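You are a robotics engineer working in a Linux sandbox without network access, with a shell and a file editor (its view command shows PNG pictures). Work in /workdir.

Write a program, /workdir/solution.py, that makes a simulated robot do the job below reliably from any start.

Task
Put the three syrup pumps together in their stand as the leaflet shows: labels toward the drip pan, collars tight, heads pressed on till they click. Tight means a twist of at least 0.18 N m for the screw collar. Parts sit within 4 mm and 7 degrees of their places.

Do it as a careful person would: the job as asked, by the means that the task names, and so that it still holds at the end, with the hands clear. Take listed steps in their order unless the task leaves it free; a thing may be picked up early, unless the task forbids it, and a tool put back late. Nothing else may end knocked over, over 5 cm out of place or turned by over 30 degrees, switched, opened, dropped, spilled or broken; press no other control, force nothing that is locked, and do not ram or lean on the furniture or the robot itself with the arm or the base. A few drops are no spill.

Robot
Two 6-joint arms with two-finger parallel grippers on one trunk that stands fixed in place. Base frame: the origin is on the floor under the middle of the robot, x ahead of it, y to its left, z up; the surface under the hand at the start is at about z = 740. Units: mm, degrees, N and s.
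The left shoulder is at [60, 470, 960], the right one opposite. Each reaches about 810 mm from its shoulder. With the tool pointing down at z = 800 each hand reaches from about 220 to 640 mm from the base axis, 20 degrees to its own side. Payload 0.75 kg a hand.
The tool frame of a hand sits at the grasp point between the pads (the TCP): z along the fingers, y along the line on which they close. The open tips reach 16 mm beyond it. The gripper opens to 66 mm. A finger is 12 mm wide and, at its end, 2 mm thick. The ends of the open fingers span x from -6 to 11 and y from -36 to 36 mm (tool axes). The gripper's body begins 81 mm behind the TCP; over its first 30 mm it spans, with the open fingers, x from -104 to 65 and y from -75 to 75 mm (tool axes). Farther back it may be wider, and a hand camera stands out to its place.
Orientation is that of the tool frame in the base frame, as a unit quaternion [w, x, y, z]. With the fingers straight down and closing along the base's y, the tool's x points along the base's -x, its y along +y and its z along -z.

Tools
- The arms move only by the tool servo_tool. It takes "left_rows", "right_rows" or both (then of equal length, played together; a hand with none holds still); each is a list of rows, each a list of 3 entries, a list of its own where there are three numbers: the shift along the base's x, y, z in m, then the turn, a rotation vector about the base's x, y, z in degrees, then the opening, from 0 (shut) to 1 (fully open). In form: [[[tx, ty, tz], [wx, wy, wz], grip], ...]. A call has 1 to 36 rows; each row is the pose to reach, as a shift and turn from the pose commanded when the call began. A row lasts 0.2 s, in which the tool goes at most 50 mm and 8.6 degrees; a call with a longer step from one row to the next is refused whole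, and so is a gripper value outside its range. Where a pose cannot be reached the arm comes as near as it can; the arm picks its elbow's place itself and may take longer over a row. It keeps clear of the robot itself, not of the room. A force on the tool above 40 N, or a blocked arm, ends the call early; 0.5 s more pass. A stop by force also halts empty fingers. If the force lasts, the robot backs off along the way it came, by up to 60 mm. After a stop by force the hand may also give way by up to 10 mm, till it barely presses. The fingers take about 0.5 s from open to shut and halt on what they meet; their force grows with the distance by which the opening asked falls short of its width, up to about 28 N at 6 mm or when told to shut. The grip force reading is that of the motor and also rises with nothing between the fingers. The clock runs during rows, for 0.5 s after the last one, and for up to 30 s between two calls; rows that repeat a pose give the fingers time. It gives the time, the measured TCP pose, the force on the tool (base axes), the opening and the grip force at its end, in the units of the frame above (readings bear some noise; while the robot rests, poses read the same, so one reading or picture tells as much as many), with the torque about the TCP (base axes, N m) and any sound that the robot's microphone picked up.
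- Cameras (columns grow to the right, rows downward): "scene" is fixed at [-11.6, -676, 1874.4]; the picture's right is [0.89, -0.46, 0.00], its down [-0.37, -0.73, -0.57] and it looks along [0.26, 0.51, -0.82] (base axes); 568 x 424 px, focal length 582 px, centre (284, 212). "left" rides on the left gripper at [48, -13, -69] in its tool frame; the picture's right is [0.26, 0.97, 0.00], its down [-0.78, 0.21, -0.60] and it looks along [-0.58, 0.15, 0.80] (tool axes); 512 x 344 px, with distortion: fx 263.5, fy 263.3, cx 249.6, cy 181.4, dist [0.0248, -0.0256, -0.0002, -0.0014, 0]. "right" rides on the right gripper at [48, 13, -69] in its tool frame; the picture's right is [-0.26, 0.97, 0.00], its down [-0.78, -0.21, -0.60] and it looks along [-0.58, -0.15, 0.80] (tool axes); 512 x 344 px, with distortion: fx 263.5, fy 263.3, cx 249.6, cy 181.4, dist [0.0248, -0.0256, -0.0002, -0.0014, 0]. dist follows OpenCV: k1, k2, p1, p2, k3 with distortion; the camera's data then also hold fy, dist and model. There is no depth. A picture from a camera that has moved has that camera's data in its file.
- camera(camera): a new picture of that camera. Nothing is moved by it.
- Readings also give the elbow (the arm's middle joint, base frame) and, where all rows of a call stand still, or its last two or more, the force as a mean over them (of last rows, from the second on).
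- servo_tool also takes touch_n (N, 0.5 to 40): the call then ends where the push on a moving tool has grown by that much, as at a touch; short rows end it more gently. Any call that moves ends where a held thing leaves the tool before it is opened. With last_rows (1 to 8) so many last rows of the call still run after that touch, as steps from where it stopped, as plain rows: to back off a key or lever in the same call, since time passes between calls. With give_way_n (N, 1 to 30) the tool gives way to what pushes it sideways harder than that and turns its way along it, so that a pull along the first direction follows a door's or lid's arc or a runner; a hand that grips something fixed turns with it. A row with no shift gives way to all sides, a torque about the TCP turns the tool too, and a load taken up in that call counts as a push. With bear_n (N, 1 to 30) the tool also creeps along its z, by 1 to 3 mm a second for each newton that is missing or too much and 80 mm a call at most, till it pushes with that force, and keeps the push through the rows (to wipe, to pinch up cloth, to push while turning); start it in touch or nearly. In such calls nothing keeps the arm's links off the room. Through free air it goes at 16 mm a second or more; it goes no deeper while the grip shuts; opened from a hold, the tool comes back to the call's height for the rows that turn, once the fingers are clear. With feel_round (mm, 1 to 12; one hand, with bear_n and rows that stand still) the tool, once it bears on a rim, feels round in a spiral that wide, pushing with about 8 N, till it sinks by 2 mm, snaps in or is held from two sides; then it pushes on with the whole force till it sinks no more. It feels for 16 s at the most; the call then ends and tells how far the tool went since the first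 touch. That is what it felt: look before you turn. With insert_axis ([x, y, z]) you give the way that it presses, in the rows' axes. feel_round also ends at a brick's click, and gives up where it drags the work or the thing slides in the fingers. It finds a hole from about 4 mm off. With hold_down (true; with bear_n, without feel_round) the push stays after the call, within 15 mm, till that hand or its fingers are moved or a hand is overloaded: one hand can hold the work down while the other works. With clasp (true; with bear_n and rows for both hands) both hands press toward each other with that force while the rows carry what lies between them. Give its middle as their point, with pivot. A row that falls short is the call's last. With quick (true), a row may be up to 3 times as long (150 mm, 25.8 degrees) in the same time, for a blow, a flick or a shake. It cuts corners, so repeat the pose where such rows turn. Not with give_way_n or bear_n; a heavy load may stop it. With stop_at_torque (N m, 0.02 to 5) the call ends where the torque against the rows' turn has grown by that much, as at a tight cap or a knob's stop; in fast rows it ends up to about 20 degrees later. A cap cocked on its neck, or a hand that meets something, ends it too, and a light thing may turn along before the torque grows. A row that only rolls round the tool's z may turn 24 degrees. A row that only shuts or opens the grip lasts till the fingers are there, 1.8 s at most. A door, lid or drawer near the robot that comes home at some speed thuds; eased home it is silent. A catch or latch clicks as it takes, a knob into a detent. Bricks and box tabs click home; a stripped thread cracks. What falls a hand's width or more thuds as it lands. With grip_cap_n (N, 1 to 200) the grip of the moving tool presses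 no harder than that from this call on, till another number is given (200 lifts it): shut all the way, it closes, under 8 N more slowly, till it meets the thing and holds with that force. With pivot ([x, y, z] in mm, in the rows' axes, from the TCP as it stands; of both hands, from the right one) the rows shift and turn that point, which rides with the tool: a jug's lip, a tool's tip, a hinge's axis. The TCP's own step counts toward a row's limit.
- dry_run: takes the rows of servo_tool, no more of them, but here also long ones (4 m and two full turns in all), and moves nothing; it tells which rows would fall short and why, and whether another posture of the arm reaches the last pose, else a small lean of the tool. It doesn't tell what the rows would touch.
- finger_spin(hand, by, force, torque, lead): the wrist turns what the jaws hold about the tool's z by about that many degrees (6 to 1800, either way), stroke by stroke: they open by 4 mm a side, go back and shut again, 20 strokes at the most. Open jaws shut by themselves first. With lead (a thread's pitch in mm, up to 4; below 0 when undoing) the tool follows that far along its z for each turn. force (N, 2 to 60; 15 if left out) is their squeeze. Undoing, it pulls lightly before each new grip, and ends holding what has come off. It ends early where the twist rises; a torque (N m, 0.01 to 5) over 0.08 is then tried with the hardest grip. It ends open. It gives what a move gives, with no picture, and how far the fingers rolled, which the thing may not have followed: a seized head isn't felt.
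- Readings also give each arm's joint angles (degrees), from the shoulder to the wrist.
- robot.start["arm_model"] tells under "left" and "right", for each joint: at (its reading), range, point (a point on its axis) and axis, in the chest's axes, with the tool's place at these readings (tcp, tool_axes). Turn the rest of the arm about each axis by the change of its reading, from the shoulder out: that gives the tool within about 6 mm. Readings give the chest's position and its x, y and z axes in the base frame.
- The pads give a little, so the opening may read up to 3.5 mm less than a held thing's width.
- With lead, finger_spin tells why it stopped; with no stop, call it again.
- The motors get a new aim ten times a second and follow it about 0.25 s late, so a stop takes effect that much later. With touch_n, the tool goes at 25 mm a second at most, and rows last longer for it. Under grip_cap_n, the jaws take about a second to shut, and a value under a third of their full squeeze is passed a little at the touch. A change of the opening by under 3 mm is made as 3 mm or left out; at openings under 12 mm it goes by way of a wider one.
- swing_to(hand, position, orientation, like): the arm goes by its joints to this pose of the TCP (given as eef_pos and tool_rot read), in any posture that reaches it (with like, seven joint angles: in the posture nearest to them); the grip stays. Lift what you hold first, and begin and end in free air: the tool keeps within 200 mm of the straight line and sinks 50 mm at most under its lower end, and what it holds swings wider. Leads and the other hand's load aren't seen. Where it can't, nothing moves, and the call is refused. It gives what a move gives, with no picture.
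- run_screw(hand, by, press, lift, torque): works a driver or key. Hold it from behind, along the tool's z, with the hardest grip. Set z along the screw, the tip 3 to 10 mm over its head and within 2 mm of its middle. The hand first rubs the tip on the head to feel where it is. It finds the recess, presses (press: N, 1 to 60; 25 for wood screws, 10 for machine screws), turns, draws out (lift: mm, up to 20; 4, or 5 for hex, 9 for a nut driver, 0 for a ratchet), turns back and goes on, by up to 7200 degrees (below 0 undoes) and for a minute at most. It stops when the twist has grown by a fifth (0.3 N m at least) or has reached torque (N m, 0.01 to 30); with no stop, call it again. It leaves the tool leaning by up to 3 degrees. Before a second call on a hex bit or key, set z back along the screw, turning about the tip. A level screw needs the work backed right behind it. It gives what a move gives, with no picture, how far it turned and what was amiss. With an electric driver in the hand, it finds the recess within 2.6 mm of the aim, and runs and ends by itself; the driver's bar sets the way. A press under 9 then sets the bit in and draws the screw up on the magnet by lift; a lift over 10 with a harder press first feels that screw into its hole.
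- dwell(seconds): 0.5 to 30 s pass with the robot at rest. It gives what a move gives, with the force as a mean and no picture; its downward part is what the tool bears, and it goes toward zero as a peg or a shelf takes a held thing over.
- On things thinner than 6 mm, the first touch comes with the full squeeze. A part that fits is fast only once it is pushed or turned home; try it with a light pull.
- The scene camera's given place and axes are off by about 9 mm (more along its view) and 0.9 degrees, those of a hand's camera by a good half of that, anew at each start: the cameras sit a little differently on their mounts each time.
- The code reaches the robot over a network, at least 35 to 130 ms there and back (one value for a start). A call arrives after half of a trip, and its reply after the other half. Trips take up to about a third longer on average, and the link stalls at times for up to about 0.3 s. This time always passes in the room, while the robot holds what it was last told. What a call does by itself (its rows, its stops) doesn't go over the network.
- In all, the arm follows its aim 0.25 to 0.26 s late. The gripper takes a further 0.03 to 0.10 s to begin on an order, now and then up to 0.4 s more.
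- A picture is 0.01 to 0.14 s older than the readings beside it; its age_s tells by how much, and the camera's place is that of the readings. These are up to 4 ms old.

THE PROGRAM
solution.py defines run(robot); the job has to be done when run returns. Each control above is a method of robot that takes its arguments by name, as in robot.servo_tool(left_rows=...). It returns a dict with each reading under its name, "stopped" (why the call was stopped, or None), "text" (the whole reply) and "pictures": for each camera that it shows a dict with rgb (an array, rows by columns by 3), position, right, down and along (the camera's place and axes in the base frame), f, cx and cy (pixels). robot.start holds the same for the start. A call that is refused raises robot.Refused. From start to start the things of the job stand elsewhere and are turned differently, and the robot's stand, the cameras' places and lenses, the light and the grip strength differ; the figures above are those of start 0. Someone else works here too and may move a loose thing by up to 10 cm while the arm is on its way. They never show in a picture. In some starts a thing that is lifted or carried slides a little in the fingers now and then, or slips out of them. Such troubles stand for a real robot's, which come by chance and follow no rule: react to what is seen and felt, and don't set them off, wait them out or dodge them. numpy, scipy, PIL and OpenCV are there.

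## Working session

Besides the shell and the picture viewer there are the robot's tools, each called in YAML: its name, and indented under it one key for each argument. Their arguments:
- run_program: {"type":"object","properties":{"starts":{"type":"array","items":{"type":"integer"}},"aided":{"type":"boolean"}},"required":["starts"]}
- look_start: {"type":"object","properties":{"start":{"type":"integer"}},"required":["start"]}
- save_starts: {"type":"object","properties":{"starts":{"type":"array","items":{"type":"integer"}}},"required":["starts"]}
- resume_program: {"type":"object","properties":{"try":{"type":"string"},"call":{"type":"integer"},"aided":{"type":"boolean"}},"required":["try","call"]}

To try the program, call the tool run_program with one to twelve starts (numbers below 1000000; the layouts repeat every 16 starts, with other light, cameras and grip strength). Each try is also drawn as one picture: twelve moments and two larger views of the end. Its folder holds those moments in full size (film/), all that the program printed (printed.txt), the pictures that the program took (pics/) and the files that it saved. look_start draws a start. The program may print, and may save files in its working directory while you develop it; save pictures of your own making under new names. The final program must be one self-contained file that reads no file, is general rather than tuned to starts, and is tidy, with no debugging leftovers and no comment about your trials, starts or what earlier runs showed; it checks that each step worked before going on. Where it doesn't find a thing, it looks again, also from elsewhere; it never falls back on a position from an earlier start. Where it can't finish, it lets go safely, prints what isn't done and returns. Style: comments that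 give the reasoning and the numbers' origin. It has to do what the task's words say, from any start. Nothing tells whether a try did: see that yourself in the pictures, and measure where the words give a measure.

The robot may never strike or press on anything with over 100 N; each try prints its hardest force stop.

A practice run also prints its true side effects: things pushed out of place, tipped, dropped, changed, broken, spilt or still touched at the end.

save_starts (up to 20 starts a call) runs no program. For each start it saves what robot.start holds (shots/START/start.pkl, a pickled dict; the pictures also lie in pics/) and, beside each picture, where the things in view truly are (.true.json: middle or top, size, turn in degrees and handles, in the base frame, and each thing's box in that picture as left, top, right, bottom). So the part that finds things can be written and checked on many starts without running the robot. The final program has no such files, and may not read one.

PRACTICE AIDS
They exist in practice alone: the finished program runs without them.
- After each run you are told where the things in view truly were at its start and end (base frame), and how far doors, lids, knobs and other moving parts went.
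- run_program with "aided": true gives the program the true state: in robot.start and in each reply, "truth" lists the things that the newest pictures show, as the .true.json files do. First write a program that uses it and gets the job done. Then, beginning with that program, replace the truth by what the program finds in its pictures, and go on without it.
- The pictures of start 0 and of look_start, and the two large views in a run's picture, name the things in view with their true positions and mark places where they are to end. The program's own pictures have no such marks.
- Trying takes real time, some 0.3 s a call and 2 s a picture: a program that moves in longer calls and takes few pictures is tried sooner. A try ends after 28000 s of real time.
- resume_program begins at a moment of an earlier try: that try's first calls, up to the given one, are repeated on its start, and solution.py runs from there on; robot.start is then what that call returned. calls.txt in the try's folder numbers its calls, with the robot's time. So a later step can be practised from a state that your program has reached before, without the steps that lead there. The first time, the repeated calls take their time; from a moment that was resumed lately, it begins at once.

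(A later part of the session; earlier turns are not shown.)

```bash
cd /workdir/dev; ls; wc -l src/*.py; cat build.sh; cat src/00_base.py src/10_kin.py src/20_shapes.py
```

```text
a_fric.py
a_fric2.py
a_fric3.py
base.py
build.sh
cal1.pkl
cal6.pkl
cal8.pkl
camT.pkl
camT2.pkl
close.pkl
eng.py
lib.py
m_left0.png
m_left1.png
m_right0.png
m_right1.png
m_scene0.png
m_scene1.png
mont.py
o1
o2
show.py
src
src_old
t1.py
t10.py
t2.py
t3.py
t4.py
t5.py
t6.py
t7.py
t8.py
t9.py
u1.py
u2.py
u3.py
u4.py
u5.py
u6.py
u7.py
u8.py
v.png
v1.png
v1.py
v2.png
v2.py
v3.py
v4.py
v5.py
v6.py
x1.py
x2.py
x3.py
x4.py
x_fric.py
x_n.py
xc.py
zoom.py
   103 src/00_base.py
    63 src/10_kin.py
   263 src/20_shapes.py
   185 src/30_view.py
   232 src/40_world.py
   139 src/45_find.py
   137 src/50_arm.py
    81 src/60_plan.py
    63 src/70_move.py
   186 src/72_look.py
   205 src/74_handle.py
    92 src/76_stand.py
   246 src/80_job.py
    99 src/90_dev.py
  2094 total
#!/bin/bash
cd /workdir; cat dev/src/[0-9]*.py "$@" > solution.py; python -c "compile(open('solution.py').read(),'s','exec')"
import itertools

import cv2
import numpy as np
from scipy.spatial.transform import Rotation

# --------------------------------------------------------------------------------------
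# Poses: 4 x 4 matrices in mm; turns are rotation vectors in degrees
# --------------------------------------------------------------------------------------
UP = np.array([0., 0., 1.])


def rot(turn):
    return cv2.Rodrigues(np.radians(np.asarray(turn, float)))[0]


def turn_of(R):
    return np.degrees(Rotation.from_matrix(R[..., :3, :3]).as_rotvec())


def spin(axis, degrees):
    """Poses that turn about a coordinate axis (0, 1, 2), one for each angle."""
    a = np.radians(np.asarray(degrees, float))
    T = np.zeros(a.shape + (4, 4)) + np.eye(4)
    i, j = (axis + 1) % 3, (axis + 2) % 3
    T[..., i, i] = T[..., j, j] = np.cos(a)
    T[..., j, i], T[..., i, j] = np.sin(a), -np.sin(a)
    return T


def frame(place=(0, 0, 0), R=None):
    T = np.eye(4)
    T[:3, 3] = place
    if R is not None:
        T[:3, :3] = R
    return T


def upright(x, y, z, yaw=0.):
    return frame((x, y, z)) @ spin(2, yaw)


def inv(T):
    return np.linalg.inv(T)


def app(T, points):
    return np.asarray(points, float) @ T[:3, :3].T + T[:3, 3]


def shifted(T, by):
    T = T.copy()
    T[..., :3, 3] += by
    return T


def raised(T, by):
    return shifted(T, UP * by)


def nudge(T, d):
    """The pose shifted by d[:3] and turned by d[3:] about its own origin (base axes)."""
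    return frame(T[:3, 3] + d[:3], rot(d[3:]) @ T[:3, :3])


def gap(A, B):
    """What nudges B onto A."""
    return np.r_[A[:3, 3] - B[:3, 3], turn_of(A[:3, :3] @ B[:3, :3].T)]


def norm(v):
    return np.linalg.norm(v, axis=-1)


def unit(v):
    return v / np.maximum(norm(v), 1e-9)[..., None]


def wrap(degrees, period=360.):
    return (degrees + period / 2) % period - period / 2


def yaw_of(T):
    return np.degrees(np.arctan2(T[..., 1, 0] - T[..., 0, 1], T[..., 0, 0] + T[..., 1, 1]))


def tilt_of(T):
    return np.degrees(np.arccos(np.clip(T[..., 2, 2], -1, 1)))


def lattice(*axes):
    return np.stack(np.meshgrid(*axes, indexing='ij'), -1).reshape(-1, len(axes))


def carry(offset):
    """How a small shift and turn about one point shows at a point that lies `offset` from it."""
    M = np.eye(6)
    M[:3, 3:] = np.radians(np.cross(np.eye(3), offset).T)
    return M


class Trouble(Exception):
    """A step did not work out; the caller looks again and tries anew, or gives up."""


# --------------------------------------------------------------------------------------
# Arm geometry
# --------------------------------------------------------------------------------------
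class Linkage:
    """Waist, shoulder, elbow and a wrist whose three axes meet, as robot.start describes them.

    The left arm mirrors the right one; its signs are flipped so that one set of formulas serves.
    """
    JOINTS = [0, 1, 3, 4, 5, 6]     # the third of the seven readings is no joint

    def __init__(self, start, side):
        model = start['arm_model'][side]
        points = np.array(model['point'])[self.JOINTS]
        way = np.sign(model['axis'][0][2])
        self.signs = np.array([way, 1, 1, way, 1, way])
        self.range = np.sort(np.array(model['range'])[self.JOINTS] * self.signs[:, None], axis=1)
        self.shoulder = points[1] + start['chest position']
        upper = points[2] - points[1]
        self.lengths = norm(np.array([upper, points[4] - points[2], model['tcp'] - points[4]]))
        heading = spin(2, way * model['at'][0])[:3, 0]
        self.crook = np.degrees(np.arctan2(upper @ heading, upper[2])) - model['at'][1]

    def forward(self, q):
        """Tool pose, and a point on each joint's axis with that axis."""
        waist = frame(self.shoulder) @ spin(2, q[0])
        elbow = waist @ spin(1, q[1] + self.crook) @ frame(UP * self.lengths[0]) @ spin(1, q[2] - self.crook)
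        wrist = elbow @ frame(UP * self.lengths[1]) @ spin(2, q[3])
        tool = wrist @ spin(1, q[4]) @ spin(2, q[5]) @ frame(UP * self.lengths[2])
        links = np.array([waist, waist, elbow, wrist, wrist, tool])
        return tool, links[:, :3, 3], links[np.arange(6), :3, [2, 1, 1, 2, 1, 2]]

    def jacobian(self, q, at=None):
        """Shift (mm) and turn (degrees) of the hand at a point, per degree of each joint."""
        tool, points, axes = self.forward(q)
        at = tool[:3, 3] if at is None else at
        return np.vstack([np.radians(np.cross(axes, at - points)).T, axes.T])

    def inverse(self, T):
        """Joint angles with the elbow up and the wrist bent down; a straight elbow if too far."""
        a, b, c = self.lengths
        w = T[..., :3, 3] - c * T[..., :3, 2] - self.shoulder
        q0 = np.degrees(np.arctan2(w[..., 1], w[..., 0]))
        bend = np.arccos(np.clip(((w * w).sum(-1) - a * a - b * b) / (2 * a * b), -1, 1))
        lean = np.arctan2(norm(w[..., :2]), w[..., 2]) - np.arctan2(b * np.sin(bend), a + b * np.cos(bend))
        q1, q2 = np.degrees(lean) - self.crook, np.degrees(bend) + self.crook
        W = spin(1, -q1 - q2) @ spin(2, -q0) @ T
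        q3 = np.degrees(np.arctan2(W[..., 1, 2], W[..., 0, 2]))
        q5 = np.degrees(np.arctan2(W[..., 2, 1], -W[..., 2, 0]))
        return np.stack([q0, q1, q2, q3, tilt_of(W), q5], -1)

    def read(self, reply, side):
        """Joint angles from all readings together: each alone is rounded and a little noisy."""
        q = np.array(reply[side + '_joint angles'])[self.JOINTS] * self.signs
        tool, points, axes = self.forward(q)
        w, x, y, z = reply[side + '_tool_rot']
        read = frame(reply[side + '_eef_pos'], Rotation.from_quat([x, y, z, w]).as_matrix())
        elbow = self.jacobian(q, points[2])[:3] * [1, 1, 0, 0, 0, 0]
        noise = np.repeat([.04, .04, .2, .06, .2], 3)
        A = np.vstack([np.eye(6), self.jacobian(q), elbow]) / noise[:, None]
        b = np.r_[np.zeros(6), gap(read, tool), reply[side + '_elbow'] - points[2]] / noise
        return q + np.linalg.lstsq(A, b, rcond=None)[0]


# --------------------------------------------------------------------------------------
# The parts: sizes in mm from close-up pictures, z from the foot, the front toward -y
# --------------------------------------------------------------------------------------
class Shape:
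    """The edges that show in a picture, and the solids that hide things or stand in the way."""

    def __init__(self, step, crisp=1.):
        """`step` is the spacing of the edge points, `crisp` the share of them that a picture usually shows."""
        self.step, self.crisp, self.rows, self.boxes, self.cylinders = step, crisp, [], [], []

    def edge(self, points, along, radius=0., out=(0, 0, 0), side=0, faced=False):
        """A rounded edge is given by its core line, its radius and the way that it faces."""
        ones = np.ones((len(points), 1))
        self.rows.append(np.c_[points, along * ones, out * ones, ones * [radius, side, faced, len(self.rows)]])

    def line(self, a, b, *rounding):
        a, b = np.array(a, float), np.array(b, float)
        n = max(2, int(norm(b - a) / self.step))
        self.edge(a + np.outer((np.arange(n) + .5) / n, b - a), unit(b - a), *rounding)

    def rod(self, a, b, radius):
        for side in (-1, 1):
            self.line(a, b, radius, (0, 0, 0), side)

    def ring(self, r, z, rounded=0., up=1):
        n = max(6, int(2 * r / self.step))
        for third in range(3):
            R = spin(2, (np.arange(n) / n + third) * 120)[:, :3, :3]
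            self.edge(R @ [r - rounded, 0, z - up * rounded], R[:, :, 1], rounded, R @ unit(np.array([1., 0, up])))

    def rectangle(self, a, b, z, x=0, y=0, cut=0, rounded=0., out=1, up=1, faced=False):
        """A wall's top or foot. A faced one shows only while the wall does, as like meets like."""
        a, b, z = a - out * rounded, b - out * rounded, z - up * rounded
        for g in (-1, 1):
            for p, q, way in (((cut - a, g * b), (a - cut, g * b), (0, g)), ((g * a, cut - b), (g * a, b - cut), (g, 0))):
                facing = unit(np.r_[np.multiply(way, out), 0 if faced else up])
                self.line(np.r_[p, z] + (x, y, 0), np.r_[q, z] + (x, y, 0), rounded, facing, 0, faced)

    def solid(self, a, b, z0, z1, x=0, y=0):
        self.boxes.append([[x - a, y - b, z0], [x + a, y + b, z1]])

    def posts(self, a, b, z0, z1, x=0, y=0):
        for g, h in ((-1, -1), (-1, 1), (1, -1), (1, 1)):
            self.line((x + g * a, y + h * b, z0), (x + g * a, y + h * b, z1))

    def block(self, a, b, z0, z1, x=0, y=0):
        self.solid(a, b, z0, z1, x, y)
        self.posts(a, b, z0, z1, x, y)
        self.rectangle(a, b, z0, x, y)
        self.rectangle(a, b, z1, x, y)

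    def walls(self, a, b, thick, z0, z1, x=0, y=0):
        for g in (-1, 1):
            self.solid(thick / 2, b + thick, z0, z1, x + g * (a + thick / 2), y)
            self.solid(a + thick, thick / 2, z0, z1, x, y + g * (b + thick / 2))

    def column(self, r, z0, z1):
        self.cylinders.append((r, z0, z1))
        self.rod((0, 0, z0 + 1), (0, 0, z1 - 1), r)

    def done(self):
        self.rows = np.vstack(self.rows)
        self.boxes = np.array(self.boxes, float).reshape(-1, 2, 3)
        skin = [lattice(*(np.linspace(a, b, int((b - a) / 20) + 2) for a, b in box.T)) for box in self.boxes]
        for r, z0, z1 in self.cylinders:
            rim = spin(2, np.arange(8) * 45)[:, :3, 0] * r
            skin += [rim + UP * z for z in np.linspace(z0, z1, int((z1 - z0) / 20) + 2)]
        self.skin = np.vstack(skin)     # points on the outside
        self.low, self.high = self.skin.min(0), self.skin.max(0)
        self.middle, self.reach = (self.low + self.high) / 2, norm(self.high - self.low) / 2
        return self

    def outline(self, eye):
        """Points on the edges that face the eye, their directions and the edge each belongs to."""
        core, along, out = self.rows[:, :3], self.rows[:, 3:6], self.rows[:, 6:9]
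        radius, side, faced, group = self.rows[:, 9:].T
        sight = eye - core
        sight -= along * (sight * along).sum(1)[:, None]
        lean = (radius / np.maximum(norm(sight), radius + .1))[:, None]
        across = np.cross(along, unit(sight))
        across *= np.where(side, side, np.sign((across * out).sum(1)))[:, None]
        normal = lean * unit(sight) + np.sqrt(1 - lean ** 2) * across
        # A rounded edge is crisp where it is the silhouette; face on, only a tight one shows.
        rim = (side != 0) | ((normal * out).sum(1) > .7)
        points = core + radius[:, None] * np.where(rim[:, None], normal, out)
        keep = (rim | (radius < 2)) & ((unit(sight) * out).sum(1) > 1.25 * faced - 1.01) & ~self.hides(eye, points)
        return points[keep], along[keep], group[keep].astype(int)

    def hides(self, eye, points, grown=-.3):
        """Which points lie behind the solids, as the eye sees them."""
        length = norm(points - eye)
        ray = (points - eye) / length[:, None]
        ray[np.abs(ray) < 1e-9] = 1e-9
        a, b = (self.boxes[:, 0, None] - grown - eye) / ray, (self.boxes[:, 1, None] + grown - eye) / ray
        spans = list(zip(np.minimum(a, b).max(2), np.maximum(a, b).min(2)))
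        for r, z0, z1 in self.cylinders:
            A, B = (ray[:, :2] ** 2).sum(1), ray[:, :2] @ eye[:2]
            half = np.sqrt(np.maximum(B * B - A * (eye[:2] @ eye[:2] - (r + grown) ** 2), 0))
            a, b = (z0 - grown - eye[2]) / ray[:, 2], (z1 + grown - eye[2]) / ray[:, 2]
            spans.append((np.maximum((-B - half) / A, np.minimum(a, b)), np.minimum((half - B) / A, np.maximum(a, b))))
        return np.any([(near < far) & (near < length - 1.2) & (far > 0) for near, far in spans], axis=0)

    def distance(self, points):
        """From each point to the nearest solid; negative inside."""
        flat = norm(points[..., :2])
        overs = [np.maximum(low - points, points - high) for low, high in self.boxes]
        overs += [np.stack([flat - r, np.maximum(z0 - points[..., 2], points[..., 2] - z1)], -1)
                  for r, z0, z1 in self.cylinders]
        return np.min([norm(np.maximum(o, 0)) + np.minimum(o.max(-1), 0) for o in overs], axis=0)


TABLE, BOARD = 740., 750.       # heights of the table and of the work board on it
FLOOR, RIM = 8., 34.            # the stand's plate, and the top of its pockets
POCKETS = [(-78, 30), (0, 30), (78, 30)]
PAN_PLACE = (0, -36)
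NECK, FLANGE = 90., 76.         # a pump hangs in the neck by the underside of its flange
# Above the bottle's foot: a collar that rests on the thread, one that is tight, a head that has clicked on.
COLLAR_LOOSE, COLLAR_TIGHT, HEAD_ON = 83., 77., 112.
ROUND = ('pump', 'collar')


def stand_shape():
    s = Shape(5., .93)
    s.solid(119.5, 69.5, .5, FLOOR - .5)
    s.rectangle(120, 70, FLOOR, cut=2, rounded=1.5)
    s.rectangle(120, 70, 0, cut=2, rounded=1.5, up=-1)
    for x, y in POCKETS:
        s.walls(25.9, 25.9, 5.8, FLOOR, 33.6, x, y)
        s.rectangle(25.7, 25.7, 33.7, x, y)
        s.rectangle(31.8, 31.8, 33.7, x, y)
        s.posts(31.6, 31.6, FLOOR, RIM, x, y)
    s.walls(96, 24.9, 4.6, FLOOR, 13, *PAN_PLACE)
    for z in (8.4, 13.1):
        s.rectangle(95.9, 24.8, z, *PAN_PLACE, out=-1, faced=True)
        s.rectangle(100.7, 29.6, z, *PAN_PLACE, faced=True)
    return s.done()


def bottle_shape():
    s = Shape(2.5, .85)
    r, half, shoulder = 4., 25., 70.
    a = half - r
    s.solid(half - 1, half - 1, 1, shoulder - 1)
    for R in spin(2, [0, 90, 180, 270])[:, :3, :3]:
        s.line(R @ [a, a, r], R @ [a, a, shoulder - r], r, R @ [.707, .707, 0])
        s.line(R @ [a, -a, r], R @ [a, a, r], r, R @ [.707, 0, -.707])
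        s.line(R @ [a, -a, shoulder - r], R @ [a, a, shoulder - r], r, R @ [.707, 0, .707])
    s.cylinders.append((13, shoulder, NECK))
    s.rod((0, 0, 74), (0, 0, 88), 13.9)     # over the thread
    s.ring(13.1, NECK)
    s.ring(8.2, NECK)
    return s.done()


def pan_shape():
    s = Shape(4., .85)
    s.solid(95, 23.5, 0, 1)
    s.walls(94, 22.7, 1, 0, 19.6)
    s.rectangle(94.8, 23.3, 19.8, cut=4)
    s.rectangle(95, 23.4, .3, cut=4)
    return s.done()


def grate_shape():
    s = Shape(3., .88)
    s.solid(90, 19.7, 0, 11.5)
    s.posts(90, 19.7, 0, 11.5)
    s.rectangle(90, 19.7, 11.5)
    for y in (-19.7, 19.7):
        s.line((-90, y, .7), (90, y, .7))
    s.solid(13.6, 5.1, 11.5, 27.8)
    s.posts(13.7, 5.2, 12, 27)
    s.rectangle(14, 5.5, 28.2, rounded=1.6)
    return s.done()


def pump_shape():
    s = Shape(1.5, .65)
    s.column(3.1, 0, 58)
    s.column(7.2, 63, FLANGE)
    s.ring(7.3, 63)
    s.cylinders.append((12.8, FLANGE, 78))
    s.ring(12.9, 78.1)
    s.column(6.9, 78, 92)
    s.ring(5.5, 94.3)
    s.column(3.5, 94, 108)
    s.ring(3.5, 108, .4)
    return s.done()


def rack_shape():
    s = Shape(4., .75)
    s.block(85, 22, 76, 84)
    s.block(85, 30, 0, 3.5)
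    for x in (-81, 81):
        s.solid(4, 22, 4, 76, x)
        s.posts(4, 22, 4, 76, x)
    return s.done()


def collar_shape():
    s = Shape(1.5, .8)
    s.column(17.9, 0, 18)
    s.ring(18, 0)
    s.ring(17.8, 18)
    s.ring(7.3, 18.4)
    s.ring(14.3, -.4)
    return s.done()


def head_shape():
    s = Shape(1.5, .97)
    s.cylinders += [(12.2, 0, 19.5), (10.5, 19.5, 21.8)]
    s.rod((0, 0, 1), (0, 0, 19), 12.2)
    s.ring(12.2, 0)
    s.ring(12.2, 22, 2.8)
    s.rod((0, -14, 17.1), (0, -44, 17.4), 2.7)
    s.rod((0, -46.5, 15.8), (0, -50, 11.3), 2.6)
    s.solid(2, 20, 15, 19, 0, -32)
    return s.done()


def board_shape():
    s = Shape(10., .8)
    s.solid(150, 400, -10, 0)
    s.rectangle(150, 400, 0)
    return s.done()


SHAPES = {'stand': stand_shape(), 'bottle': bottle_shape(), 'pan': pan_shape(), 'grate': grate_shape(),
          'pump': pump_shape(), 'rack': rack_shape(), 'collar': collar_shape(), 'head': head_shape(),
          'board': board_shape()}

# The fingers in the tool frame: a wedge that thickens from its tip up.
TIP = 14.66
SECTIONS = np.array([   # height over the tip; x from, to; y from, to (outward from the pad)
    [0, -1.8, 7.97, .05, 2.47],
    [20, -8.8, 12.1, 1.9, 10.9],
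    [42, -16.6, 16.6, 4., 20.2],
    [64, -24.3, 24., 6., 26.],
    [80, -30., 28., 7.5, 36.]])


def finger_edges(width):
    """The three crisp edges of each finger, which tie the camera to the fingertips."""
    s = Shape(1.5)
    (_, back, front, inner, outer), (h, back2, front2, inner2, outer2) = SECTIONS[[0, 2]]
    for g in (-1, 1):
        def at(x, y, height):
            return x, g * (width / 2 + y), TIP - height
        s.line(at(back + 1, inner, 0), at(front - 1, inner, 0))
        s.line(at(front, outer, 0), at(front2, outer2, h))
        s.line(at(back, inner, 0), at(back2, inner2, h))
    s.solid(1, 1, -200, -199)
    return s.done()


def finger_sections(width):
    """Corners of the fingers' cross-sections: finger, section, corner, xyz."""
    return np.array([[[(x, g * (width / 2 + y), TIP - h) for x in (x0, x1) for y in (y0, y1)]
                      for h, x0, x1, y0, y1 in SECTIONS] for g in (-1, 1)])
```

```bash
cd /workdir/dev; cat src/30_view.py src/40_world.py
```

```text
# --------------------------------------------------------------------------------------
# Fitting a shape to one picture
# --------------------------------------------------------------------------------------
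FAINT = .03     # a step of 3 % in brightness per pixel counts as half an edge; grain stays below


def edge_field(logged, faint=FAINT):
    """Edge strength (0 to 1) times cosine and sine of twice the edge's angle, for each pixel."""
    gx, gy = (cv2.Sobel(logged, cv2.CV_32F, *order, scale=1 / 8) for order in ((1, 0), (0, 1)))
    ones = np.ones((1, 3), np.float32)
    xx, yy, xy = (cv2.transform(product, ones) for product in (gx * gx, gy * gy, gx * gy))
    total = xx + yy + faint ** 2
    return cv2.merge([(xx - yy) / total, 2 * xy / total])


def doubled(normal):
    return np.c_[normal[:, 0] ** 2 - normal[:, 1] ** 2, 2 * normal[:, 0] * normal[:, 1]].astype(np.float32)


def pick(image, x, y):
    return cv2.remap(image, x.astype(np.float32), y.astype(np.float32), cv2.INTER_LINEAR,
                     borderMode=cv2.BORDER_REPLICATE)


def camera_pose(picture):
    axes = np.array([picture['right'], picture['down'], picture['along']]).T
    return frame(picture['position'], Rotation.from_matrix(axes).as_matrix())


class View:
    """One picture from a hand, with the joint angles and the opening at which it was taken."""

    def __init__(self, picture, side, q, width):
        self.side, self.q, self.width = side, q, width
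        self.K = np.array([[picture['f'], 0, picture['cx']], [0, picture.get('fy', picture['f']), picture['cy']],
                           [0, 0, 1]])
        self.rgb = cv2.undistort(picture['rgb'], self.K, np.array(picture.get('dist', np.zeros(5)), float))
        # In logarithms an edge counts by its contrast, whatever the light; 40 keeps dark grain small.
        self.logged = np.log(cv2.GaussianBlur(self.rgb.astype(np.float32), (0, 0), .6) + 40)
        self.field = None
        self.mask()

    def mask(self, mount=None):
        """Leave out the picture's border and, given the camera's pose on the hand, the fingers."""
        self.free = np.zeros(self.rgb.shape[:2], np.uint8)
        self.free[5:-5, 5:-5] = 1
        for finger in [] if mount is None else finger_sections(self.width):
            for pair in zip(finger, finger[1:]):
                hull = cv2.convexHull(np.round(self.project(mount, np.vstack(pair))).astype(np.int32))
                cv2.fillConvexPoly(self.free, hull, 0)
                cv2.polylines(self.free, [hull], True, 0, 8)

    def project(self, camera, points):
        p = (points - camera[:3, 3]) @ camera[:3, :3]
        return p[:, :2] / np.maximum(p[:, 2:], 5) * np.diag(self.K)[:2] + self.K[:2, 2]

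    def shows(self, camera, points):
        u, v = np.clip(np.round(self.project(camera, points)), 0, np.array(self.free.shape[::-1]) - 1).astype(int).T
        return (self.free[v, u] > 0) & ((points - camera[:3, 3]) @ camera[:3, 2] > 20)

    def unhidden(self, camera, points, others):
        seen = self.shows(camera, points)
        for shape, pose in others:
            back = inv(pose)
            if seen.any():
                seen[seen] = ~shape.hides(app(back, camera[:3, 3]), app(back, points[seen]), grown=.7)
        return seen

    def colours(self, camera, points):
        u = self.project(camera, points)
        return pick(self.rgb, u[:, :1], u[:, 1:])[:, 0].astype(float)

    def steps(self, u, normal, span):
        """Offset along the normal, and strength, of the likeliest edge near each point."""
        reach = int(2 * span + 2)
        k = np.arange(-reach - 1, reach + 1.1, .5)
        lines = u[:, None] + normal[:, None] * k[:, None]
        aside = (normal[:, ::-1] * [1.5, -1.5])[:, None]
        profile = sum(pick(self.logged, *np.moveaxis(lines + g * aside, -1, 0)) for g in (-1, 0, 1)) / 3
        slope = norm(profile[:, 3:] - profile[:, :-3]) / 1.5
        before, at, after = slope[:, :-2], slope[:, 1:-1], slope[:, 2:]
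        offset = k[2:-3] + .25 + .25 * np.clip((after - before) / np.maximum(2 * at - after - before, 1e-6), -1, 1)
        strength = ((at >= before) & (at > after)) * at ** 2 / (at ** 2 + FAINT ** 2)
        best = np.arange(len(u)), (strength / (1 + (offset / span) ** 2)).argmax(1)
        return offset[best], strength[best]


class Fit:
    """Where a shape lies in a view, given a guess of its pose and that guess's covariance.

    `move` nudges the guess onto the picture; `weight` and `pull` are the picture's own part
    of the normal equations; `share` of the `count` visible edge points lie on an edge.
    """

    def __init__(self, view, camera, shape, pose, cover, others=()):
        self.view, self.camera, self.shape, self.pose, self.others = view, camera, shape, pose, others
        self.move, self.share, self.count, self.seen, self.doubt = np.zeros(6), 0., 0, 0., 0.
        if not self.choose():
            return
        self.doubt = doubt = np.sqrt(np.einsum('nai,ij,naj->', self.motion, cover, self.motion) / self.count)
        if doubt > 2.5:
            self.search(cover, doubt)
        stiff = np.linalg.inv(cover)
        for span, anew in ((3., doubt > 2.5), (2., False), (1.4, doubt > 1), (1., False), (.8, False)):
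            if anew and not self.choose():
                return
            self.align(stiff, span)

    @property
    def grade(self):
        """About 1 where the thing is, about a half where it is not."""
        return self.share / self.shape.crisp

    @property
    def good(self):
        """The wider the search was, the more edges match by chance."""
        return self.grade > .66 + .2 * np.clip((self.doubt - 3) / 12, 0, 1)

    def choose(self):
        """Take up to 300 of the edge points that can be seen at the present pose."""
        pose = nudge(self.pose, self.move)
        points, along, group = self.shape.outline(app(inv(pose), self.camera[:3, 3]))
        seen = np.flatnonzero(self.view.unhidden(self.camera, app(pose, points), self.others))
        self.seen = len(seen) / max(len(points), 1)
        seen = seen[::len(seen) // 300 + 1]
        self.points, self.along, self.group, self.count = points[seen], along[seen], group[seen], len(seen)
        if self.count < 15:
            self.count = 0
            return False
        self.place()
        return True

    def place(self):
        """Where the points fall in the picture, and how they move there with the pose."""
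        pose = nudge(self.pose, self.move)
        world = app(pose, self.points)
        self.u = self.view.project(self.camera, world)
        tangent = unit(self.view.project(self.camera, app(pose, self.points + .2 * self.along)) - self.u)
        self.normal = tangent[:, ::-1] * [1, -1]
        R = self.camera[:3, :3]
        p = (world - self.camera[:3, 3]) @ R
        self.scale = self.view.K[0, 0] / p[:, 2]
        slide = (R.T[:2] - (p[:, :2] / p[:, 2:])[..., None] * R[:, 2]) * self.scale[:, None, None]
        self.motion = np.concatenate([slide, np.radians(np.cross((world - pose[:3, 3])[:, None], slide))], axis=2)

    def search(self, cover, doubt):
        """Try many poses on a blurred edge picture, then ever more finely round the best."""
        view = self.view
        if view.field is None:
            view.field = edge_field(view.logged) * view.free[..., None]
        rng = np.random.default_rng(0)
        root = np.linalg.cholesky(cover).T
        best, spread = np.zeros((1, 6)), 1.3
        while True:
            few = slice(None, None, self.count // 120 + 1)
            count = 3000 if doubt * spread > 8 else 600
            tries = best[rng.integers(len(best), size=count)] + spread * rng.standard_normal((count, 6))
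            u = self.u[few] + ((tries @ root - self.move) @ self.motion[few].reshape(-1, 6).T).reshape(count, -1, 2)
            blur = np.clip(doubt * spread / 7, 1., 4.)
            found = pick(cv2.GaussianBlur(view.field, (0, 0), blur), u[..., 0], u[..., 1])
            score = (found * doubled(self.normal[few])).sum(2).mean(1) - .002 * (tries ** 2).sum(1)
            best = tries[np.argsort(-score)[:12]]
            self.move = best[0] @ root
            self.place()
            if doubt * spread < 3:
                return
            spread /= 2.5

    def align(self, stiff, span):
        offset, strength = self.view.steps(self.u, self.normal, span)
        J = np.einsum('na,nai->ni', self.normal, self.motion)
        offset = offset + J @ self.move
        for _ in range(3):
            miss = offset - J @ self.move
            trust = strength / (1 + (miss / (.7 * span)) ** 2)
            # All points of one edge share its errors: 0.3 px in the picture, 0.12 mm in the model.
            company = np.bincount(self.group, trust)[self.group]
            w = trust / (.5 ** 2 + company * (.3 ** 2 + (.12 * self.scale) ** 2))
            self.weight, self.pull = J.T @ (J * w[:, None]), J.T @ (w * offset)
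            self.move = np.linalg.solve(self.weight + stiff, self.pull)
        self.hit = strength * (np.abs(offset - J @ self.move) < .8 + .25 * self.scale)
        self.share = self.hit.mean()
        self.place()


# --------------------------------------------------------------------------------------
# What the program believes: the arms' reading errors and the pose of each thing
# --------------------------------------------------------------------------------------
SYRUPS = ('honey', 'mustard', 'molasses')       # the leaflet's order, from the pan's side left to right


class Thing:
    def __init__(self, name, slot):
        self.name, self.kind = name, 'bottle' if name in SYRUPS else name
        self.shape, self.slot = SHAPES[self.kind], slot
        self.lost = True            # its place is not known
        self.misses = 0             # pictures in a row that should have shown it and did not
        self.faces = np.zeros(4)    # of a bottle: the evidence for the label on each face
        self.pose = np.eye(4)       # in the base frame, or in the tool frame while it is held
        self.holder = None          # the side of the hand that holds it
        self.base = None            # the thing that it sits in or on

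    @property
    def middle(self):
        return app(self.pose, self.shape.middle)


class Body:
    """One arm's geometry with the errors of its readings.

    The errors are an offset for each joint, a shift of the whole arm, the camera's shift and
    turn on its mount, and a small part of the joint offsets that wanders with the posture.
    """
    OFFSETS, SHIFT, MOUNT, WANDER = slice(0, 6), slice(6, 9), slice(9, 15), slice(15, 21)
    # The hand lies "mostly 2 to 6 degrees" off, most of it at the wrist; the camera is
    # off by some mm, more along its view, and by half a degree.
    DOUBT = np.array([1, 1.2, 1.5, 2.5, 2.5, 2.5, 5, 5, 6, 3.5, 3.5, 9, .5, .5, .5] + [.06] * 6)

    def __init__(self, start, side, slot):
        self.side, self.slot = side, slot
        self.links = Linkage(start, side)
        self.errors = np.zeros(21)
        self.q = self.seen_at = self.links.read(start, side)
        self.nominal = inv(self.links.forward(self.q)[0]) @ camera_pose(start['pictures'][side])

    @property
    def offsets(self):
        return self.errors[self.OFFSETS] + self.errors[self.WANDER]

    @property
    def mount(self):
        d = self.errors[self.MOUNT]
        return self.nominal @ frame(d[:3], rot(d[3:]))

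    def tool(self, q=None):
        """Where the tool truly is at these readings."""
        return shifted(self.links.forward((self.q if q is None else q) + self.offsets)[0], self.errors[self.SHIFT])

    def solve(self, T):
        """The readings at which the tool truly has this pose."""
        return self.links.inverse(shifted(T, -self.errors[self.SHIFT])) - self.offsets


PLAY = (.5, .5, .3, .2, .2, .7)     # how closely a part lies where its base holds it, in mm and degrees


class World:
    """A Kalman filter over both arms' errors and all things' poses, fed by the edges in pictures."""

    def __init__(self, start):
        self.bodies = {side: Body(start, side, slice(21 * i, 21 * i + 21)) for i, side in enumerate(('left', 'right'))}
        names = ('stand', 'board', 'rack', 'pan', 'grate') + SYRUPS + ('pump', 'collar', 'head') * 3
        self.things = [Thing(name, slice(42 + 6 * i, 48 + 6 * i)) for i, name in enumerate(names)]
        self.P = np.diag(np.r_[Body.DOUBT, Body.DOUBT, np.zeros(6 * len(names))] ** 2)
        self.wood = {}      # the board's colour in each camera

    def put(self, thing, pose, doubt, holder=None, base=None):
        """Start a thing afresh at a pose, to within these standard deviations; on a base, from that base."""
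        thing.pose, thing.holder, thing.base, thing.lost, thing.misses = pose, holder, base, False, 0
        G = np.eye(len(self.P))
        G[thing.slot] = 0
        if base:
            G[thing.slot, base.slot] = carry(pose[:3, 3] - base.pose[:3, 3])
        self.P = G @ self.P @ G.T
        self.P[thing.slot, thing.slot] += np.diag(np.square(doubt))

    def move(self, thing, pose, doubt):
        """The thing has turned up at another pose, and what sits on it has gone along."""
        riders = [(other, inv(thing.pose) @ other.pose) for other in self.things if other.base is thing]
        self.put(thing, pose, doubt, base=None if thing.lost else thing.base)
        for other, place in riders:
            other.lost = False
            self.move(other, pose @ place, PLAY)

    def lose(self, thing):
        thing.pose, thing.holder, thing.base = self.where(thing), None, None
        thing.faces[:] = 0
        for other in self.load_of(thing):
            other.lost = True

    def all(self, kind):
        return [thing for thing in self.things if kind in (thing.kind, thing.name)]

    def known(self):
        return [thing for thing in self.things if not thing.lost]

    def in_place(self):
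        return [thing for thing in self.known() if not thing.holder]

    def where(self, thing):
        return self.bodies[thing.holder].tool() @ thing.pose if thing.holder else thing.pose

    def load_of(self, thing):
        """The thing and all that sits on it."""
        return [thing] + [t for other in self.things if other.base is thing for t in self.load_of(other)]

    def loosen(self, thing, doubt):
        """The thing may have moved by so much, and what sits on it along with it."""
        G = np.zeros((len(self.P), 6))
        for other in self.load_of(thing):
            G[other.slot] = carry(other.pose[:3, 3] - thing.pose[:3, 3]) * doubt
        self.P += G @ G.T

    def hand_motion(self, body, q, at):
        """How the errors shift and turn the hand at a point."""
        H = np.zeros((6, len(self.P)))
        own = H[:, body.slot]
        own[:, body.OFFSETS] = own[:, body.WANDER] = body.links.jacobian(q + body.offsets, at - body.errors[body.SHIFT])
        own[:3, body.SHIFT] = np.eye(3)
        return H

    def mount_motion(self, body, camera, at):
        H = np.zeros((6, len(self.P)))
        H[:, body.slot][:, body.MOUNT] = carry(at - camera[:3, 3]) @ np.kron(np.eye(2), camera[:3, :3])
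        return H

    def camera(self, view):
        body = self.bodies[view.side]
        return body.tool(view.q) @ body.mount

    def fit(self, view, shape, pose, doubt=np.zeros(6), thing=None):
        """Fit a shape at a pose: a known thing's, or a guess with its own doubt."""
        body, camera, at = self.bodies[view.side], self.camera(view), pose[:3, 3]
        H = -self.hand_motion(body, view.q, at) - self.mount_motion(body, camera, at)
        if thing and thing.holder:
            holder = self.bodies[thing.holder]
            H += self.hand_motion(holder, holder.q, at)
            H[:, thing.slot] = np.kron(np.eye(2), holder.tool()[:3, :3])
        elif thing:
            H[:, thing.slot] = np.eye(6)
        cover = H @ self.P @ H.T + np.diag(np.square(doubt) + 1e-4)
        fit = Fit(view, camera, shape, pose, cover, self.in_front(camera, shape, pose, thing))
        fit.H = H
        return fit

    def in_front(self, camera, shape, pose, but=None):
        """The things that may hide some of a shape from a camera."""
        def cone(shape, pose):
            sight = app(pose, shape.middle) - camera[:3, 3]
            return unit(sight), np.arcsin(min(shape.reach / norm(sight), 1))
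        axis, half = cone(shape, pose)
        others = [(t.shape, self.where(t)) for t in self.known() if t is not but]
        return [other for other, (a, h) in zip(others, (cone(*o) for o in others))
                if np.arccos(np.clip(a @ axis, -1, 1)) < half + h]

    def update(self, H, weight, pull):
        PH = self.P @ H.T
        gain = PH @ np.linalg.inv(np.eye(len(H)) + weight @ H @ PH)
        change = gain @ pull
        self.P -= gain @ weight @ PH.T
        self.P = (self.P + self.P.T) / 2
        for body in self.bodies.values():
            body.errors += change[body.slot]
        for thing in self.things:
            thing.pose = nudge(thing.pose, change[thing.slot])

    def pin(self, thing, seat, doubt):
        """Take it as known that the thing has this pose on its base, to within these standard deviations."""
        H = np.eye(len(self.P))[thing.slot]
        H[:, thing.base.slot] = -carry(thing.pose[:3, 3] - thing.base.pose[:3, 3])
        weight = np.diag(1 / np.square(doubt))
        self.update(H, weight, weight @ gap(thing.base.pose @ seat, thing.pose))

    def see_fingers(self, view):
        """The fingers' outline tells how the camera sits on the hand."""
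        body = self.bodies[view.side]
        view.mask()
        H = -self.mount_motion(body, body.mount, np.zeros(3))
        fit = Fit(view, body.mount, finger_edges(view.width), np.eye(4), H @ self.P @ H.T + 1e-4 * np.eye(6))
        view.field = None
        if fit.share > .7:
            self.update(H, fit.weight, fit.pull)

    def see(self, view, things=None):
        """Correct everything by one picture; gives the fit of each thing that it should show."""
        body = self.bodies[view.side]
        # The wandering part is forgotten over some 25 degrees of travel, and a little at each picture.
        keep = min(.97, np.exp(-norm(view.q - body.seen_at) / 25))
        body.seen_at = view.q
        wander = np.arange(len(self.P))[body.slot][body.WANDER]
        body.errors[body.WANDER] *= keep
        self.P[wander] *= keep
        self.P[:, wander] *= keep
        self.P[wander, wander] += (1 - keep ** 2) * body.DOUBT[body.WANDER] ** 2
        view.mask(body.mount)
        fits = {}
        # Large things first: they steady the camera's pose for the small ones.
        for thing in sorted(things or self.known(), key=lambda t: (t.kind == 'board', -t.shape.reach)):
            fit = self.fit(view, thing.shape, self.where(thing), thing=thing)
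            if fit.count:
                fits[thing] = fit
                if fit.good:
                    self.update(fit.H, fit.weight, fit.pull)
                    thing.misses = 0
                    if thing.kind == 'bottle':
                        self.see_label(view, thing)
                elif fit.seen > .5 and fit.scale.mean() > .7:
                    thing.misses += 1
        return fits

    def see_label(self, view, bottle):
        """No syrup has any blue in it, so the white label stands out from the face below it in blue."""
        camera, pose = self.camera(view), self.where(bottle)
        others = self.in_front(camera, bottle.shape, pose, bottle)
        for face in range(4):
            T = pose @ spin(2, 90 * face)
            points = app(T, lattice([-25], [29, 33, 41, 44, 53, 56], np.linspace(-16, 16, 6))[:, [2, 0, 1]])
            sight = camera[:3, 3] - points.mean(0)
            facing = -unit(sight) @ T[:3, 1]
            shown = view.unhidden(camera, points, others)
            if facing > .25 and norm(sight) < 420 and shown[:12].mean() > .45 and shown[12:].mean() > .45:
                blue = view.colours(camera, points)[:, 2] / self.wood[view.side][2]
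                step = np.median(blue[12:][shown[12:]]) - np.median(blue[:12][shown[:12]])
                # A label makes 0.4 to 1 of the board's blue, a bare face about none.
                bottle.faces[face] += np.clip((step - .28) * 9, -2.5, 4) * min(2 * facing, 1) * shown.mean()
```

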